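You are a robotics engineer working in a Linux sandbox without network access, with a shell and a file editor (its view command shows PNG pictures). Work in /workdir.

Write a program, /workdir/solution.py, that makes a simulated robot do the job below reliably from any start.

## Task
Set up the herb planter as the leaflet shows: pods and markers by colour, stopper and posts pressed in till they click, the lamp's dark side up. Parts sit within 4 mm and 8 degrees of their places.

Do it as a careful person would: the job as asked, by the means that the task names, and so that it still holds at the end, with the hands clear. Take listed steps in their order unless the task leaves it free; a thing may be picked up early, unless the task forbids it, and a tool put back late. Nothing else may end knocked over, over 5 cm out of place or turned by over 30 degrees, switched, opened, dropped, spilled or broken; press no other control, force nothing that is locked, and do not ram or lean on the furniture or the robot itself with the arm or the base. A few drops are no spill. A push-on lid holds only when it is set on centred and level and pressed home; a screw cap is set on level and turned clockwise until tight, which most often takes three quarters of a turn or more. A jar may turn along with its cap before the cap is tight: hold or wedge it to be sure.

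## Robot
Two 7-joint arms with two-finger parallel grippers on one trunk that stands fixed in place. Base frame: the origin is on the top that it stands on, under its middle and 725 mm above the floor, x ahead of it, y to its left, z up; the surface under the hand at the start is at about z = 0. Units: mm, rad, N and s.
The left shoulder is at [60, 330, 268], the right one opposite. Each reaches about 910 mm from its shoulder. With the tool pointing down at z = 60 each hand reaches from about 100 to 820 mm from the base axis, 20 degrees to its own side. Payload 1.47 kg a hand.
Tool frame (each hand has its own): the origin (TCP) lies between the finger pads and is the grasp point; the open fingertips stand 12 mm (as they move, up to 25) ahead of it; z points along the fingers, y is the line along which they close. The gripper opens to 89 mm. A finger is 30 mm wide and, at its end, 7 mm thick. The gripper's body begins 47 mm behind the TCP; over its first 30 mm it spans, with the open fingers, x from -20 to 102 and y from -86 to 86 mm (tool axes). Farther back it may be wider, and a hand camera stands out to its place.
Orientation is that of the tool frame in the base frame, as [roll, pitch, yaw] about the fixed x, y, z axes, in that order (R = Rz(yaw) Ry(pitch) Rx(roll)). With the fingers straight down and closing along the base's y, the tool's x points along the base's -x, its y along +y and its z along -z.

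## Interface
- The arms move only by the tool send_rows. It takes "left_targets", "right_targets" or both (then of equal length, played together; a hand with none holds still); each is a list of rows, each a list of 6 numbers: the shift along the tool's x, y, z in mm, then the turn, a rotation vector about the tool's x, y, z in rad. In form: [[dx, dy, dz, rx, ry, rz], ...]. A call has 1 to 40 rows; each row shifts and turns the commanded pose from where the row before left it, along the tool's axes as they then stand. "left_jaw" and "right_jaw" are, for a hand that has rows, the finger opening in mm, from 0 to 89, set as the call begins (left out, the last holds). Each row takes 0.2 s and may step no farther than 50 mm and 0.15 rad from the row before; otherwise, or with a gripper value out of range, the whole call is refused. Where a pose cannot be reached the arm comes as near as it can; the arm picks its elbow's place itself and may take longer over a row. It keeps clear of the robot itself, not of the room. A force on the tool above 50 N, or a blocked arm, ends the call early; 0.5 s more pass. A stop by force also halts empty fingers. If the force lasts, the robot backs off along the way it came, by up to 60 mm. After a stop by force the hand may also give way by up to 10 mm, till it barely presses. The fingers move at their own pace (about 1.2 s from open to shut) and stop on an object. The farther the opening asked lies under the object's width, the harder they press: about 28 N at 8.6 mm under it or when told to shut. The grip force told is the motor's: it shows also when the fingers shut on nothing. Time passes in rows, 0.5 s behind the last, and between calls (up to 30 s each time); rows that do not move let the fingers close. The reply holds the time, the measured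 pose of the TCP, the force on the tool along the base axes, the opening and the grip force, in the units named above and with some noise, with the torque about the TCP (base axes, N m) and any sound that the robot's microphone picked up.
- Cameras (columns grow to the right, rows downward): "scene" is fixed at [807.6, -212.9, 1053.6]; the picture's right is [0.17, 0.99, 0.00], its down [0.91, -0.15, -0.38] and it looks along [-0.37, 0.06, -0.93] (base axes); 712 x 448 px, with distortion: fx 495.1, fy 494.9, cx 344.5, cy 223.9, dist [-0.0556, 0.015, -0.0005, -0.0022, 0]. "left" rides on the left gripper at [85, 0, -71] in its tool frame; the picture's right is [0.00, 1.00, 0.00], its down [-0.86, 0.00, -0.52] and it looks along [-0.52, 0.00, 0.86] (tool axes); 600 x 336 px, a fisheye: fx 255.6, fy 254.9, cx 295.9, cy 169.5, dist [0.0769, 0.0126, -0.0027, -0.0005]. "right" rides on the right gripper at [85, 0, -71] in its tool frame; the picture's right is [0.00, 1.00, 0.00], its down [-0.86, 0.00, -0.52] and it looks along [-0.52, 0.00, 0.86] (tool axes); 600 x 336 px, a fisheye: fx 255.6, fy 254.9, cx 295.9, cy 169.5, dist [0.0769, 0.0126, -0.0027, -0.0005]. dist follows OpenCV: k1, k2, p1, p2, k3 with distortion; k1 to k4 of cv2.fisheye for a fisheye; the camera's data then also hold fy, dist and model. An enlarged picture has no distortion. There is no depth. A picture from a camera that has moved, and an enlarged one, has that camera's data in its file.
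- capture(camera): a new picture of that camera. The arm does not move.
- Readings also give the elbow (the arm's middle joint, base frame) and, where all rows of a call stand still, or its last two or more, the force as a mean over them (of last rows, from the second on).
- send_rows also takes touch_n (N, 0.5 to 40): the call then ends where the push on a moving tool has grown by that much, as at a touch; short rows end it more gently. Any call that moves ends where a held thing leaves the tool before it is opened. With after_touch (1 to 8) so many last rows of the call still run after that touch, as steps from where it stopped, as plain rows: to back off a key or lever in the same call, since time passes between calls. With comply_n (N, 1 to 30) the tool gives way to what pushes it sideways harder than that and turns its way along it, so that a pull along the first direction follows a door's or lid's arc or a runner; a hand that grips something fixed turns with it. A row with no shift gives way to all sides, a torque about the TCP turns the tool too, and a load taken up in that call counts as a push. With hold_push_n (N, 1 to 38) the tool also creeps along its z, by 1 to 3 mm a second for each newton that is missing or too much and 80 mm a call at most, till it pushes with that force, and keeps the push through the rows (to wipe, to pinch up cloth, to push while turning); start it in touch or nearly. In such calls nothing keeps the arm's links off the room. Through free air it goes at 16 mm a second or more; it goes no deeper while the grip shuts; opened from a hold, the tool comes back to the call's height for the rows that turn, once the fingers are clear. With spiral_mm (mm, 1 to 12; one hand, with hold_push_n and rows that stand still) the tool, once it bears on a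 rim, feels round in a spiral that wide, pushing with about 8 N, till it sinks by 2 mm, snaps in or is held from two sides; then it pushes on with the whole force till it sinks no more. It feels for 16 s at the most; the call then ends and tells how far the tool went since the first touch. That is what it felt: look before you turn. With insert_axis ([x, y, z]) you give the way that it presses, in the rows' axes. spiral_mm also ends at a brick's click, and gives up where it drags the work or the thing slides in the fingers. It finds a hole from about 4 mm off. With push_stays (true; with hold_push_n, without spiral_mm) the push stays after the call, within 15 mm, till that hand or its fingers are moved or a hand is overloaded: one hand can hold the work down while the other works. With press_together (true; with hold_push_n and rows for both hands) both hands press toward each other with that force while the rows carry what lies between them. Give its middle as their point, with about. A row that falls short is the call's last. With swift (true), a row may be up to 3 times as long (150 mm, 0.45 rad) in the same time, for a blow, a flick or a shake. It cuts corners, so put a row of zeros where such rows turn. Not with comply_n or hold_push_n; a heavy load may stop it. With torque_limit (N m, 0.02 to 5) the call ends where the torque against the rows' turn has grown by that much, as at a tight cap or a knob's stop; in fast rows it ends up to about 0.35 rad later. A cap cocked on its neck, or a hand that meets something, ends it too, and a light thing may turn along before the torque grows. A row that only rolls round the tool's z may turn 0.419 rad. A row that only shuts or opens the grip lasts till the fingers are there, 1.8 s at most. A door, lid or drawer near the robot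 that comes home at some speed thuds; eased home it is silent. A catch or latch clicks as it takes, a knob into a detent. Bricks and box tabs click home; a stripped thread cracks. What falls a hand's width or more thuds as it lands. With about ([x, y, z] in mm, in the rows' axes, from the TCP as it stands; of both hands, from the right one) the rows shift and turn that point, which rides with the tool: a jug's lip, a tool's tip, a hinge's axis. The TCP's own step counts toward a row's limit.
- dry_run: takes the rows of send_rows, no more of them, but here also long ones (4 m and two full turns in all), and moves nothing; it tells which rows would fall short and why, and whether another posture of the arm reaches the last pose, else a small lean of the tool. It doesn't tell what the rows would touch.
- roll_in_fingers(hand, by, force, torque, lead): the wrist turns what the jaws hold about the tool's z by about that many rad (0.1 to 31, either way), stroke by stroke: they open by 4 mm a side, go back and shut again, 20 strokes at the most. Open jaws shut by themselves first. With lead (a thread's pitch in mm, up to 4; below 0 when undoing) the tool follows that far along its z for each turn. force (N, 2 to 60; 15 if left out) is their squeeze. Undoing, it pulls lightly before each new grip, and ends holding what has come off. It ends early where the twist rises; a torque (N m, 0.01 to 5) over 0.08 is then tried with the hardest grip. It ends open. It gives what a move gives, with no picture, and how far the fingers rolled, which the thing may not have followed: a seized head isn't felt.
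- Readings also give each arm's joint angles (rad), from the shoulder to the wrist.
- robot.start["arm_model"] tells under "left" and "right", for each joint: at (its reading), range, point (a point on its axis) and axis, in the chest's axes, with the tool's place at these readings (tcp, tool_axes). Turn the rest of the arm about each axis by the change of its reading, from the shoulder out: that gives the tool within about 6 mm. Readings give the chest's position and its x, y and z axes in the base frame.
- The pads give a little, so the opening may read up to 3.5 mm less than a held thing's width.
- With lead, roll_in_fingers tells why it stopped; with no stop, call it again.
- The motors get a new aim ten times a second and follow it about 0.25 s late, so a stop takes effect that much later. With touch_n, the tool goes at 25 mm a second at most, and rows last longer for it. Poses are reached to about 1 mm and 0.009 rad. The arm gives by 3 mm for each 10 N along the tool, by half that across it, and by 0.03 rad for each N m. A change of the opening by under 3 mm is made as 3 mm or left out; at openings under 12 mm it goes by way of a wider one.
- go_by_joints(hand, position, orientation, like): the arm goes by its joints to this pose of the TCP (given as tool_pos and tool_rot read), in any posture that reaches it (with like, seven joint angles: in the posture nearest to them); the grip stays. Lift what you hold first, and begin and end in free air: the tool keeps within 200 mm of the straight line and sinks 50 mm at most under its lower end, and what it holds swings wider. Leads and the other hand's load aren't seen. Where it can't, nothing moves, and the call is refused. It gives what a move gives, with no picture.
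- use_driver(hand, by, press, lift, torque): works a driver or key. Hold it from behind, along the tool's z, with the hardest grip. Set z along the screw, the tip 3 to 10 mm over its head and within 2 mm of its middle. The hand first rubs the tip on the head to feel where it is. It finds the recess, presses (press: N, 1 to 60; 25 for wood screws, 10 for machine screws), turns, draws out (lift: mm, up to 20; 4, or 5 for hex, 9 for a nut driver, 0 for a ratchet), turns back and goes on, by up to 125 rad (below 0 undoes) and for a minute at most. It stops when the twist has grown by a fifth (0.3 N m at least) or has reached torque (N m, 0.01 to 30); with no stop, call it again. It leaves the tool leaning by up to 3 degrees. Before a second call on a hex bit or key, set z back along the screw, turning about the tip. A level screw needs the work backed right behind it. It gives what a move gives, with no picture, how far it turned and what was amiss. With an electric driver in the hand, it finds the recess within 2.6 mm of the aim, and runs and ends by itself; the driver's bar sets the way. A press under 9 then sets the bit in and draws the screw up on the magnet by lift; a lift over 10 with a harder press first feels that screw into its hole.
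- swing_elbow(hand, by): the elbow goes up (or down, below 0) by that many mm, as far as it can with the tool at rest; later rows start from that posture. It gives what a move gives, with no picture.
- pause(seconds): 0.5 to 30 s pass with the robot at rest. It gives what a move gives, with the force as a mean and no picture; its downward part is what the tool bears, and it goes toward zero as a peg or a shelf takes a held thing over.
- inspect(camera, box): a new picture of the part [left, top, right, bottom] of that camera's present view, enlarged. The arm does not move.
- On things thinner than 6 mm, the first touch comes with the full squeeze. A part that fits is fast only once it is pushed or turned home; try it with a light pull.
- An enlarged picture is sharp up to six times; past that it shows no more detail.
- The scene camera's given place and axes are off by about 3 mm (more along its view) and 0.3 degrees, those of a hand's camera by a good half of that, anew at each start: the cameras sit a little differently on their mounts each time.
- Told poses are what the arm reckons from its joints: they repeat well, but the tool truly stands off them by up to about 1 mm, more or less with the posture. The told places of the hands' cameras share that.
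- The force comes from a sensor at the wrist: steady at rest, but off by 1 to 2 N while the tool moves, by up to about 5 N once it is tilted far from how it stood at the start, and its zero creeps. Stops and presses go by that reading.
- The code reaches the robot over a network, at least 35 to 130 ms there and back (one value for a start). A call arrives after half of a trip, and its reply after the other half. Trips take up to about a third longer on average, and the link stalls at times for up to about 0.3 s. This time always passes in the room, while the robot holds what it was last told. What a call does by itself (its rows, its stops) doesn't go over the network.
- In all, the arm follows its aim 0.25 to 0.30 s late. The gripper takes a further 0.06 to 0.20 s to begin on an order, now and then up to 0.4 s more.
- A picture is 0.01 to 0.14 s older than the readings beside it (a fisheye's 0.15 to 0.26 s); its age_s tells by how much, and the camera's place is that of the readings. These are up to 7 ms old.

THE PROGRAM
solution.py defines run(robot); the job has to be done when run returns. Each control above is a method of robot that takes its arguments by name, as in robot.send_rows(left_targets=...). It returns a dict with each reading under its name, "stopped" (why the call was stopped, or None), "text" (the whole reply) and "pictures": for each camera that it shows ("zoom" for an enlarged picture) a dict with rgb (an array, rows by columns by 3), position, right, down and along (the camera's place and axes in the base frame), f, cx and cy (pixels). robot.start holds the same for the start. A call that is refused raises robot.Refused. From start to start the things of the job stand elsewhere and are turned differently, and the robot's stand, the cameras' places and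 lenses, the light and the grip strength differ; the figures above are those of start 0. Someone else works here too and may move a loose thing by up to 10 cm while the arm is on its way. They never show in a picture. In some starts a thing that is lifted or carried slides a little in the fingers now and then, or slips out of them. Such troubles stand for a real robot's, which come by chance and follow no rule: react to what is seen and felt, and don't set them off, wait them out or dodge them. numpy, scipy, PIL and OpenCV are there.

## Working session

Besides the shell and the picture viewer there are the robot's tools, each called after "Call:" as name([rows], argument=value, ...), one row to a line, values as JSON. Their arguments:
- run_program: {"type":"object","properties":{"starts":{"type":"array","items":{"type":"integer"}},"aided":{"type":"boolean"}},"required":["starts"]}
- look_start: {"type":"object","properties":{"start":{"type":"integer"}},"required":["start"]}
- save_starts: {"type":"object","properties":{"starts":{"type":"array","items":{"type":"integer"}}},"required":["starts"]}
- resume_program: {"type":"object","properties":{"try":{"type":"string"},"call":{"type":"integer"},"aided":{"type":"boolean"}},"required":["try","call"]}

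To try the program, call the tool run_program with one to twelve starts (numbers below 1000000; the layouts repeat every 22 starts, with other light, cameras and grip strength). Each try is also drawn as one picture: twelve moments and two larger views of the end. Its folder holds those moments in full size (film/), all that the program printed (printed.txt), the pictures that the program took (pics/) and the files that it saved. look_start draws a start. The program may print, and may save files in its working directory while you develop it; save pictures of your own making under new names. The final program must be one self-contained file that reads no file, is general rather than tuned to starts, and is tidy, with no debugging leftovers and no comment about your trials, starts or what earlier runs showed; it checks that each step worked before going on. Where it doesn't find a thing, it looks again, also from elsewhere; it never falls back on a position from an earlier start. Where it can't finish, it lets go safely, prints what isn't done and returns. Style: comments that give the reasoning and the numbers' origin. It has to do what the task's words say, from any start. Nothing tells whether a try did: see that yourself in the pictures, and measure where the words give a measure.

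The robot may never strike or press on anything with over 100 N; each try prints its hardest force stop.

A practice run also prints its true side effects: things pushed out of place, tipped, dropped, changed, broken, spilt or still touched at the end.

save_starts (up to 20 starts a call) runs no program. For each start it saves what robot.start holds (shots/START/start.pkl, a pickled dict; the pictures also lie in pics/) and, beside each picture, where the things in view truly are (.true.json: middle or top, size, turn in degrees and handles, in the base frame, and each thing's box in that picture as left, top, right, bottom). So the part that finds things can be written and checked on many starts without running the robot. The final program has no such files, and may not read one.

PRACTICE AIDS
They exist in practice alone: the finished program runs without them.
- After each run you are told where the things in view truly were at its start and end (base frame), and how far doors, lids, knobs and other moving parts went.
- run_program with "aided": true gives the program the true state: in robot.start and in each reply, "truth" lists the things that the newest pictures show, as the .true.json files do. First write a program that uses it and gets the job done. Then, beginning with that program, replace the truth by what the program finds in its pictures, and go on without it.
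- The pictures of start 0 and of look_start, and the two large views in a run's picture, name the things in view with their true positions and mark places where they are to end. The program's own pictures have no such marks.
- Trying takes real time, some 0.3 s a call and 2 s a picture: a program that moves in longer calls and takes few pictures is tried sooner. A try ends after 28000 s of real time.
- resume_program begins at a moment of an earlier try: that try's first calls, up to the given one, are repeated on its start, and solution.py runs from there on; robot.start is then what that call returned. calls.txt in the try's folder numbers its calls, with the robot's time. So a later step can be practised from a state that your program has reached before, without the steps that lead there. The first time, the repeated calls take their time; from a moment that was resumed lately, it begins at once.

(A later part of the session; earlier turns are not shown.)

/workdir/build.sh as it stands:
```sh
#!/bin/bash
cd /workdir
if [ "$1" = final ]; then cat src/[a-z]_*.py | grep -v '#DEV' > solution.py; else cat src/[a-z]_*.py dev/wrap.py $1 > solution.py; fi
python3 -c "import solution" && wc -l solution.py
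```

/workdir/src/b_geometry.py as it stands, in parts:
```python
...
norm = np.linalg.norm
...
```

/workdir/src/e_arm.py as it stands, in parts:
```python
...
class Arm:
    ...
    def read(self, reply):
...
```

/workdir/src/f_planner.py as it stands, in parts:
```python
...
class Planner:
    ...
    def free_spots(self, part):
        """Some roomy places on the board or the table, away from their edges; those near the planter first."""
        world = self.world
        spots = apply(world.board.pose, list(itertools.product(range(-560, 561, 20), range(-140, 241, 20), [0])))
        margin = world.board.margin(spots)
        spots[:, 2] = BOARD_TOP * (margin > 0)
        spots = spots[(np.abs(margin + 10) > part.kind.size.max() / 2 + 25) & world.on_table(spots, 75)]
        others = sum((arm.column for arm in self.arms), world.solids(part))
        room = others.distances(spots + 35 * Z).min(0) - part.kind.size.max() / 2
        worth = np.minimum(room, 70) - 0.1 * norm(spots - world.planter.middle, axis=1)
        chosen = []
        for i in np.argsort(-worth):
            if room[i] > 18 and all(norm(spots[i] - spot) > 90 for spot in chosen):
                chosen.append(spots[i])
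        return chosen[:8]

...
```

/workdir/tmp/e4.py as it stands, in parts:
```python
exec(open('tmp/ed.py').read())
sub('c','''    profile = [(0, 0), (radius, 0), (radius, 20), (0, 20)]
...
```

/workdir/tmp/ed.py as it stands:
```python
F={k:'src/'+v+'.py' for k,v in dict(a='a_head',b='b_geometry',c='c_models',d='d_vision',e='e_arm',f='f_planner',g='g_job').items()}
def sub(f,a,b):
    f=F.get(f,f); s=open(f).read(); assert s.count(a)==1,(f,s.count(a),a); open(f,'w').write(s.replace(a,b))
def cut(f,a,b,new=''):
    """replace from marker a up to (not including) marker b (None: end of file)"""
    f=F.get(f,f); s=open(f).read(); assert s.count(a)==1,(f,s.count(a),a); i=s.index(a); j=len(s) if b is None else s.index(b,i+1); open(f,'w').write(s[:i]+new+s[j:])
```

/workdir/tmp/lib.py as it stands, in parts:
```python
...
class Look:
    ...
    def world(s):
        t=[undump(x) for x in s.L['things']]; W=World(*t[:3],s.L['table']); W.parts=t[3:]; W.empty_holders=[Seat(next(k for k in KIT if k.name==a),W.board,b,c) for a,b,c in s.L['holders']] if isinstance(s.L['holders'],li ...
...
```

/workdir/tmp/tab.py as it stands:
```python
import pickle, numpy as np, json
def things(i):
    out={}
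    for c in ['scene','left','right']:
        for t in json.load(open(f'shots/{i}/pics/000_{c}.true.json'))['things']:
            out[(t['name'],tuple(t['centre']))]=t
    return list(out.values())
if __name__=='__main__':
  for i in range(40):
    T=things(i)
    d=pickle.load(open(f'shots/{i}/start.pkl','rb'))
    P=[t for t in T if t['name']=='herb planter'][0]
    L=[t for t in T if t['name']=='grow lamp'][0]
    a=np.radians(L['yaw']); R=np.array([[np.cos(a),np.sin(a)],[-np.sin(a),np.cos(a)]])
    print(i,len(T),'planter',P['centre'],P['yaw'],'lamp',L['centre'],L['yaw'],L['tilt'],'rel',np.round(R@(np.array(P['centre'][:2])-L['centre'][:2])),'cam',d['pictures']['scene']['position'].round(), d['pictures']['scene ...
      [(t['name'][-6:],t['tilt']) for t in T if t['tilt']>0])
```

```bash
cd /workdir && cat > tmp/e1.py <<'E'
exec(open('tmp/ed.py').read())
sub('f','''        worth = np.minimum(room, 70) - 0.1 * norm(spots - world.planter.middle, axis=1)
''','''        worth = np.minimum(room, 70) - 0.1 * norm(spots - world.planter.middle, axis=1)
        for arm in self.arms:  # near a column, one arm is cramped and is in the other's way
            worth -= 0.5 * np.maximum(0, 300 - norm((spots - arm.shoulder)[:, :2], axis=1))
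''')
E
python3 tmp/e1.py && ./build.sh && (timeout 560 python3 tmp/t7.py 0 1 2 3 4 5 6 7 8 9 10 > tmp/t7a.txt 2>&1 & timeout 560 python3 tmp/t7.py 11 12 13 14 15 16 17 18 19 20 21 > tmp/t7b.txt 2>&1; wait); cat tmp/t7a.txt tmp/t7b.txt | cut -c1-220
```

```text
2103 solution.py
0 R R R j R[basket 2.9 30/60] R R R R R R R R R R R L R 11.5
1 R R R R R R R R R R R R R R R R 10.2
2 R R R R[basket 3.5 47/45] R R R R L L L L L L R R R 11.0
3 R R R R R R R R L L L L L L L L 8.9
4 R R R R R R R R L L L L L R R R 6.5
5 R R R R R R R L L L L L R R R R 7.5
6 R R R R R R R R R R R R R R R R 10.6
7 R R R R R R R L L L L L L R R R 12.3
8 R R R R R R R L L L L L R R R R 9.8
9 R R R j R R[basket 2.8 45/45] R R R R R R R R R R R R R 30.3
10 R R R R L R L L L L L L L L L L 14.3
11 R R R R L L L L L L L L L L L L 9.5
12 R R R R R R R R R R R R R R R R 7.9
13 L[basket 2.3 30/30] j L[basket 3.8 45/45] j L[basket 3.2 45/45] L L L L L L L L R R L L L L 12.3
14 R R R R R R R R L L L L R R R R 7.7
15 R R R R R R R R R R R R R R R R 7.6
16 R R R R R R R R L L L L L R R R 10.5
17 R R R R[basket 2.7 45/45] R L R L L L[dome 1.3 15/15 shift] L L L L L L L 22.0
18 L[basket 2.2 30/30] j L[basket 3.0 45/45] R L[basket 3.2 30/60] L L L L L j R L L R R L L L L 27.6
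19 R R R[basket 2.8 30/60] R R R R R L L L L R R R R 12.0
20 R R R R R R R L L L L L L L R R 7.1
21 R R R R R R R R L R R R R R R R 11.8
```

```bash
cd /workdir && cat src/a_head.py src/b_geometry.py src/c_models.py
```

```text
"""Sets up the herb planter in the leaflet's order: baskets, pods, domes, markers, stopper, posts, lamp.

Every thing has a small model made of boxes, cylinders and the edges that show in a picture. The scene
camera finds the things, the hand cameras measure them again just before each grasp and each insertion,
and the same models tell which grasps and paths are free. A part that lies or leans is stood up first.
Each part is checked in its place before the next one is fetched.

Lengths are in mm, angles in rad, forces in N. A pose is a 4 x 4 matrix in the base frame.
"""
import itertools
import re
from collections import namedtuple
from contextlib import contextmanager
from functools import lru_cache

import cv2
import numpy as np

# ---------------------------------------------------------------------------------------- geometry

X, Y, Z = np.eye(3)
norm = np.linalg.norm


def unit(v):
    return v / (norm(v, axis=-1, keepdims=True) + 1e-12)


def turn(rotvec):
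    return cv2.Rodrigues(np.array(rotvec, float))[0]


def rotvec(R):
    """The rotation vector of R; written out for small turns, which OpenCV rounds to zero."""
    if np.trace(R) > 2.9999:
        return np.array([R[2, 1] - R[1, 2], R[0, 2] - R[2, 0], R[1, 0] - R[0, 1]]) / 2
    return cv2.Rodrigues(np.array(R, float))[0].ravel()


def pose(position=(0, 0, 0), R=np.eye(3)):
    T = np.eye(4)
    T[:3, :3], T[:3, 3] = R, position
    return T


def spin(a):
    """The pose that is only turned about z."""
    return pose(R=turn(a * Z))


def inverse(T):
    return pose(-T[:3, :3].T @ T[:3, 3], T[:3, :3].T)


def apply(T, points):
    return np.asarray(points, float) @ T[:3, :3].T + T[:3, 3]


def shifted(T, by):
    return pose(T[:3, 3] + by, T[:3, :3])


def angle(a, b):
    return np.arctan2(norm(np.cross(a, b)), a @ b)


def angle_about(axis, a, b):
    """The signed turn about the axis from direction a to direction b."""
    return np.arctan2(np.cross(a, b) @ axis, a @ b)


def swing(a, b):
    """The rotation vector of the shortest turn that takes direction a to direction b."""
    axis = np.cross(a, b)
    if norm(axis) < 1e-9:
        axis = np.cross(a, X if abs(a[0]) < 0.9 else Y)
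    return unit(axis) * angle(a, b)


def heading(v):
    return np.arctan2(v[1], v[0])


def wrap(a):
    return (a + np.pi) % (2 * np.pi) - np.pi


def around(count):
    return np.arange(count) * 2 * np.pi / count


def apart(A, B):
    return norm(A[:3, 3] - B[:3, 3])


def between(A, B, step, step_turn=0.14):
    """Evenly spaced poses from A (left out) to B. A row may turn by 0.15 rad at most."""
    shift, rv = B[:3, 3] - A[:3, 3], rotvec(B[:3, :3] @ A[:3, :3].T)
    n = int(max(1, np.ceil(norm(shift) / step), np.ceil(norm(rv) / step_turn)))
    return [pose(A[:3, 3] + shift * k / n, turn(rv * k / n) @ A[:3, :3]) for k in range(1, n + 1)]


class Solids:
    """A set of boxes and cylinders: each has a pose, three half sizes and a flag for round."""

    def __init__(self, poses=(), half=(), is_round=()):
        self.poses = np.array(poses, float).reshape(-1, 4, 4)
        self.half = np.array(half, float).reshape(-1, 3)
        self.is_round = np.array(is_round, bool)

    def __add__(self, other):
        return Solids(np.r_[self.poses, other.poses], np.r_[self.half, other.half],
                      np.r_[self.is_round, other.is_round])

    def moved(self, T):
        return Solids(T @ self.poses, self.half, self.is_round)

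    def only(self, keep):
        return Solids(self.poses[keep], self.half[keep], self.is_round[keep])

    def _local(self, points):
        """The points in each solid's own frame, as [solid, axis, point]."""
        return self.poses[:, :3, :3].transpose(0, 2, 1) @ (points.T - self.poses[:, :3, 3:])

    def distances(self, points):
        """Signed distance of each point from each solid, as [solid, point]."""
        local, is_round = self._local(points), self.is_round
        over = np.abs(local) - self.half[:, :, None]
        over[is_round, 0] = np.sqrt(local[is_round, 0] ** 2 + local[is_round, 1] ** 2) - self.half[is_round, :1]
        over[is_round, 1] = -1e3
        return np.sqrt((np.maximum(over, 0) ** 2).sum(1)) + np.minimum(over.max(1), 0)

    def near(self, centre, radius):
        return self.only(self.distances(centre[None])[:, 0] < radius)

    def clearance(self, points, enough=40.0):
        """The smallest distance of any of the points from any solid, as far as it is under `enough`."""
        low, high = points.min(0), points.max(0)
        reach = (np.abs(self.poses[:, :3, :3]) @ self.half[:, :, None])[..., 0] + enough
        centres = self.poses[:, :3, 3]
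        close = self.only(((centres + reach > low) & (centres - reach < high)).all(1))
        return close.distances(points).min(initial=enough)

    def hide(self, points, eye, shrink=0.0):
        """Which points cannot be seen from `eye`: the sight line is cut with each solid's slabs."""
        start = self._local(points)
        ray = self._local(eye[None]) - start + 1e-9
        half = np.maximum(self.half - shrink, 0.01)[:, :, None]
        middle, spread = -start / ray, half / np.abs(ray)
        s, r = start[self.is_round, :2], ray[self.is_round, :2]
        length = (r * r).sum(1)
        nearest = -(s * r).sum(1) / length
        chord = nearest ** 2 - ((s * s).sum(1) - half[self.is_round, 0] ** 2) / length
        middle[self.is_round, :2] = nearest[:, None]
        spread[self.is_round, :2] = (np.sign(chord) * np.sqrt(np.abs(chord)))[:, None]
        return (np.maximum((middle - spread).max(1), 0) < np.minimum((middle + spread).min(1), 1)).any(0)

    def surfaces(self, spacing):
        """For each solid, points on its surface that are at most `spacing` apart."""
        clouds = []
        for T, half, is_round in zip(self.poses, self.half, self.is_round):
            counts = np.ceil(2 * half / spacing).astype(int) + 1
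            if is_round:
                counts[:2] = np.maximum(counts[:2], 5)
            grid = np.stack(np.meshgrid(*[np.linspace(-1, 1, n) for n in counts]), -1).reshape(-1, 3)
            grid = grid[np.abs(grid).max(1) == 1]
            if is_round:
                grid[:, :2] = unit(grid[:, :2]) * np.abs(grid[:, :2]).max(1, keepdims=True)
            clouds.append(apply(T, grid * half))
        return clouds


def box(x, y, z):
    """A box, given by its ranges along the three axes."""
    ranges = np.array([x, y, z], float)
    return Solids([pose(ranges.mean(1))], [np.abs(ranges[:, 1] - ranges[:, 0]) / 2], [False])


def cylinder(radius, z0, z1, x=0.0, y=0.0):
    return Solids([pose([x, y, (z0 + z1) / 2])], [[radius, radius, abs(z1 - z0) / 2]], [True])


def bar(a, b, half_x, half_y):
    """A box that runs from point a to point b."""
    a, b = np.array(a, float), np.array(b, float)
    return Solids([pose((a + b) / 2, turn(swing(Z, b - a)))], [[half_x, half_y, norm(b - a) / 2]], [False])


# ---------------------------------------------------------------------------------------- the things

# A tone weighs red, green and blue so that a clear step from a thing to what lies round it comes to 1.
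# The board is about (215, 145, 100) and the table (200, 150, 75); the coloured tones sum to zero, so
# that shadows and white things hardly count.
TONES = {"green": np.array([-1, 1, 0]) / 40, "purple": np.array([0, -1, 1]) / 45,
         "red": np.array([1, -2, 1]) / 50, "blue": np.array([-1, 0, 1]) / 70,
         "pale": np.array([-0.5, 0, 1]) / 25, "dark": np.array([-1, -1, -1]) / 120,
         "board": np.array([1, -2, 1]) / 20}
PALE_OR_DARK = np.array([TONES["pale"], TONES["dark"]]) * 2.5  # metal mirrors whatever lies round it
YELLOW_OR_DARK = np.array([-TONES["board"] * 2, TONES["dark"] * 2.5])  # brass, against the board
DARK_OR_GREY = np.array([TONES["dark"], TONES["blue"] * 2])  # wood in deep shadow is still brown

# Where to look for a thing: ranges of hue (degrees), saturation and brightness (both 0 to 1).
COLOURS = {"green": ((90, 170), (0.3, 1), (0.2, 1)), "purple": ((255, 315), (0.3, 1), (0.25, 1)),
           "red": ((-15, 11), (0.5, 1), (0.45, 1)), "blue": ((195, 235), (0.5, 1), (0.4, 1)),
           "black": ((-30, 330), (0, 1), (0, 0.26)), "pale": ((-30, 330), (0, 0.33), (0.45, 1)),
           "wood": ((12, 50), (0.35, 0.85), (0.45, 1))}


def edge(point, along, outward, face, other_face, tone):
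    """Edge samples as [sample, item, axis]. A sample shows if just one of its two faces is turned to the
    camera; a mark drawn on a surface has one face only. Of a pair of tones, either will do."""
    tones = np.broadcast_to(tone, (2, 3))
    return np.stack(np.broadcast_arrays(point, along, outward, face, other_face, *tones), 1).astype(float)


def radial(angles, r, z=0.0):
    return np.stack([r * np.cos(angles), r * np.sin(angles), np.full(len(angles), z)], 1)


def ring(r, z, tone, face=(0, 1), other_face=(0, 0), outward=(1, 0), at=(0, 0)):
    """A round edge, with a sample every 3 mm; directions are given as (radial, axial)."""
    a = around(max(12, int(2 * r)))
    return edge(radial(a, r, z) + [*at, 0], radial(a + np.pi / 2, 1), radial(a, *outward),
                radial(a, *face), radial(a, *other_face), tone)


def lathe(profile, tone, spacing=3):
    """The outline of a turned body; its profile is a list of (radius, height) from the bottom up."""
    profile = np.array(profile, float)
    steps = np.diff(profile, axis=0)
    faces = unit(steps[:, ::-1] * [1, -1])
    edges = [ring(r, z, tone, below, above, below + above)
             for (r, z), below, above in zip(profile[1:], faces, faces[1:])]
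    a, half_facet = around(36), np.pi / 36
    for start, step, face in zip(profile, steps, faces):
        count = int(step[1] / spacing)
        for share in (np.arange(count) + 0.5) / max(count, 1):
            edges.append(edge(radial(a, *(start + share * step)), radial(a, *unit(step)), radial(a, *face),
                              radial(a - half_facet, *face), radial(a + half_facet, *face), tone))
    return np.vstack(edges)


def outline(block, tone, spacing):
    """The outline of a box. One without height is a patch drawn on a level surface."""
    middle, half, edges = block.poses[0, :3, 3], block.half[0], []
    for (a, b, along), sign_a, sign_b in itertools.product(((X, Z, Y), (Y, Z, X), (X, Y, Z)), (-1, 1), (-1, 1)):
        count = int(2 * half @ along / spacing)
        shares = np.linspace(-1, 1, 2 * count + 1)[1::2, None]
        points = middle + half * (sign_a * a + sign_b * b + shares * along)
        if half[2] > 0:
            edges.append(edge(points, along, sign_a * a + sign_b * b, sign_a * a, sign_b * b, tone))
        elif sign_b > 0:
            edges.append(edge(points, along, sign_a * a, Z, 0 * Z, tone))
    return np.vstack(edges)


class Shape:
    """What a thing looks like. Its origin is the middle of its underside.

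    `spot` is a point that shows in `colour`, `grain` the step of a search for it. A part that stands in
    a holder has a second shape, `with_holder`.
    """

    def __init__(self, name, solids, edges, colour=None, spot=(0, 0, 0), grain=3.0):
        self.name, self.solids = name, solids
        self.edges = self.edges_from_afar = self.edges_on_planter = np.vstack(edges)
        self.colour, self.spot, self.grain = colour, np.array(spot, float), grain
        self.points = np.vstack(solids.surfaces(2.5 * grain))
        self.size = np.ptp(self.points, axis=0)
        self.middle = self.points.min(0) + self.size / 2
        self.is_round = solids.is_round.all()
        self.holder, self.with_holder, self.bare = Solids(), self, self

    @property
    def is_squat(self):
        """Whether it stands without a holder."""
        return self.with_holder is self.bare

    def held_by(self, holder, edges=(), above=0.0):
        self.holder = holder
        shown = self.edges[self.edges[:, 0, 2] >= above]
        self.with_holder = Shape(self.name, self.solids + holder, [shown, *edges], self.colour, self.spot, self.grain)
        self.with_holder.bare, self.with_holder.middle = self, self.middle
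        return self


def in_brass_ring(shape, radius):
    edges = lathe([(0, 0), (radius, 0), (radius, RING_TOP), (0, RING_TOP)], YELLOW_OR_DARK)
    return shape.held_by(cylinder(radius, 0, RING_TOP), [edges], above=RING_TOP + 2)


def pod(colour):
    tone = TONES[colour]
    edges = [lathe([(0, 0), (16, 0), (18, 2), (18, 37)], TONES["dark"]),
             lathe([(17.8, 38), (17.8, 46), (17, 48), (0, 48)], tone),
             ring(17.8, 38, tone, face=(1, 0), outward=(0, -1)), ring(5, 48, -tone)]
    return Shape(colour + " pod", cylinder(18, 0, 48), edges, colour, (0, 0, 44))


def marker(colour):
    plate = box((-16, 16), (-3, 3), (60, 80))
    edges = [outline(box((-15.7, 15.7), (-2.3, 2.3), (60.3, 79.7)), TONES[colour], 3),  # its edges are rounded
             lathe([(0, 0), (2, 0), (2.9, 1), (2.9, 58)], TONES[colour])]
    return in_brass_ring(Shape(colour + " marker", plate + cylinder(3, 0, 60), edges, colour, (0, 0, 70), 2.0), 8.7)


# All sizes are measured in enlarged pictures. The planter's x runs along it, its y to its back.
BOARD_TOP, PLANTER_TOP, RING_TOP = 12.0, 60.0, 20.0
WELLS = [(-70, -12), (0, -12), (70, -12)]
MARKER_HOLES = [(-35, 30), (35, 30), (105, 30)]
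POST_HOLES = [(-134, 22), (134, 22)]
FILLER = (-128, -22)
HOLES = [(at, r) for places, r in ((WELLS, 22.7), (MARKER_HOLES, 3.5), (POST_HOLES, 8.3), ([FILLER], 11.2))
         for at in places]
HERBS = ("green", "purple", "red")

PLANTER = Shape("planter", box((-150, 150), (-45, 45), (0, PLANTER_TOP)),
                [outline(box((-150, 150), (-45, 45), (30, PLANTER_TOP)), TONES["pale"] / 1.5, 10),
                 *[ring(r, PLANTER_TOP, TONES["dark"] * 1.5, at=at) for at, r in HOLES]],
                "pale", (0, 28, PLANTER_TOP), 6.0)
BOARD_BOX = box((-340, 340), (-150, 150), (0, BOARD_TOP))
BOARD = Shape("board", BOARD_BOX, [outline(BOARD_BOX, TONES["board"], 15)], grain=10.0)
SHEET = box((-210, 210), (5.5, 304.5), (-2, 0))
LEAFLET_SLOPE = np.pi / 3
LEAFLET_FOOT = box((-210, 210), (0, 190), (0, 6)).moved(pose(R=turn(-LEAFLET_SLOPE * X)))
LEAFLET = Shape("leaflet", SHEET + LEAFLET_FOOT, [outline(SHEET, TONES["pale"] / 2, 12)], grain=8.0)
PATCH = Shape("patch of the table", cylinder(110, 0, 30), [np.zeros((0, 7, 3))], grain=12.0)  # fills a hand's view

BASKET = Shape("basket", cylinder(22, 0, 44),
               [lathe([(0, 0), (20, 0), (22, 2), (22, 44), (0, 44)], DARK_OR_GREY),
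                ring(19, 42, TONES["dark"] * 6)], "black", (0, 0, 22))
PODS = {colour: pod(colour) for colour in HERBS}
DOME_PROFILE = [(0, 0), (25.7, 0), (25.7, 33), (22.5, 37), (0, 37)]
DOME = Shape("dome", cylinder(26, 0, 37),
             [lathe(DOME_PROFILE, TONES["pale"] * 3),
              lathe([(0, 0), (23.2, 0), (23.2, 34), (0, 34)], TONES["pale"] * 2),
              ring(25.7, 0, -TONES["dark"] * 2.5, face=(0, -1)),  # its bright rim tells when it is upside down
              ring(23.2, 0, TONES["dark"] * 2.5, face=(0, -1))], "pale", (0, 0, 30))
# From afar the two faces of its clear wall blur into one outline; against the white planter it looks grey.
DOME.edges_from_afar = lathe([(0, 0), (24.1, 0), (24.1, 33), (22, 36), (0, 36)], TONES["pale"] * 1.5)
DOME.edges_on_planter = lathe(DOME_PROFILE, [TONES["pale"] * 3, TONES["dark"] * 5])
MARKERS = {colour: marker(colour) for colour in HERBS}
STOPPER = Shape("stopper", cylinder(15, 10, 20) + cylinder(11, 0, 10),
                [lathe([(0, 10), (15, 10), (15, 18), (13, 20), (0, 20)], TONES["blue"] * 1.5),
                 lathe([(0, 0), (10, 0), (11, 1), (11, 9)], TONES["blue"] * 1.5)], "blue", (0, 0, 15))
POST = in_brass_ring(Shape("post", cylinder(8, 0, 120) + cylinder(4.9, 120, 134),
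                           [lathe([(0, 0), (7, 0), (8, 1), (8, 120), (0, 120)], PALE_OR_DARK, 7),
                            lathe([(4.9, 124), (4.9, 132), (3.3, 134), (0, 134)], PALE_OR_DARK),
                            ring(8, 120, TONES["pale"] * 2)], "pale", (0, 0, 124), 2.5), 14)
LAMP_BOX = box((-148, 148), (-18, 18), (0, 12.5))
LAMP_STANDS = box((-97, -83), (-30, 30), (-40, 0)) + box((83, 97), (-30, 30), (-40, 0))
LAMP = Shape("lamp", LAMP_BOX,
             [outline(LAMP_BOX, TONES["pale"] / 1.5, 8),
              outline(box((-110, 110), (-11.9, 11.9), (13, 13)), TONES["dark"] / 2, 5),
              *[ring(5.4, 12.5, TONES["dark"] * 1.5, at=(x, 0)) for x, _ in POST_HOLES]],
             "pale", (0, 15, 12.5), 4.0).held_by(LAMP_STANDS)  # sought by its frame, as glare can whiten the panel


class Thing:
    """A shape at a pose; `seat` is its place on the planter once it has been put there."""

    def __init__(self, shape, T):
        self.shape, self.pose, self.seat = shape, T, None

    @property
    def kind(self):
        return self.shape.bare

    @property
    def middle(self):
        return apply(self.pose, self.shape.middle)

    @property
    def solids(self):
        return self.shape.solids.moved(self.pose)

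    @property
    def tilt(self):
        return angle(self.pose[:3, 2], Z)

    def margin(self, points):
        """How far inside its outline the points lie, seen from above."""
        return (self.shape.size[:2] / 2 - np.abs(apply(inverse(self.pose), points)[..., :2])).min(-1)
```

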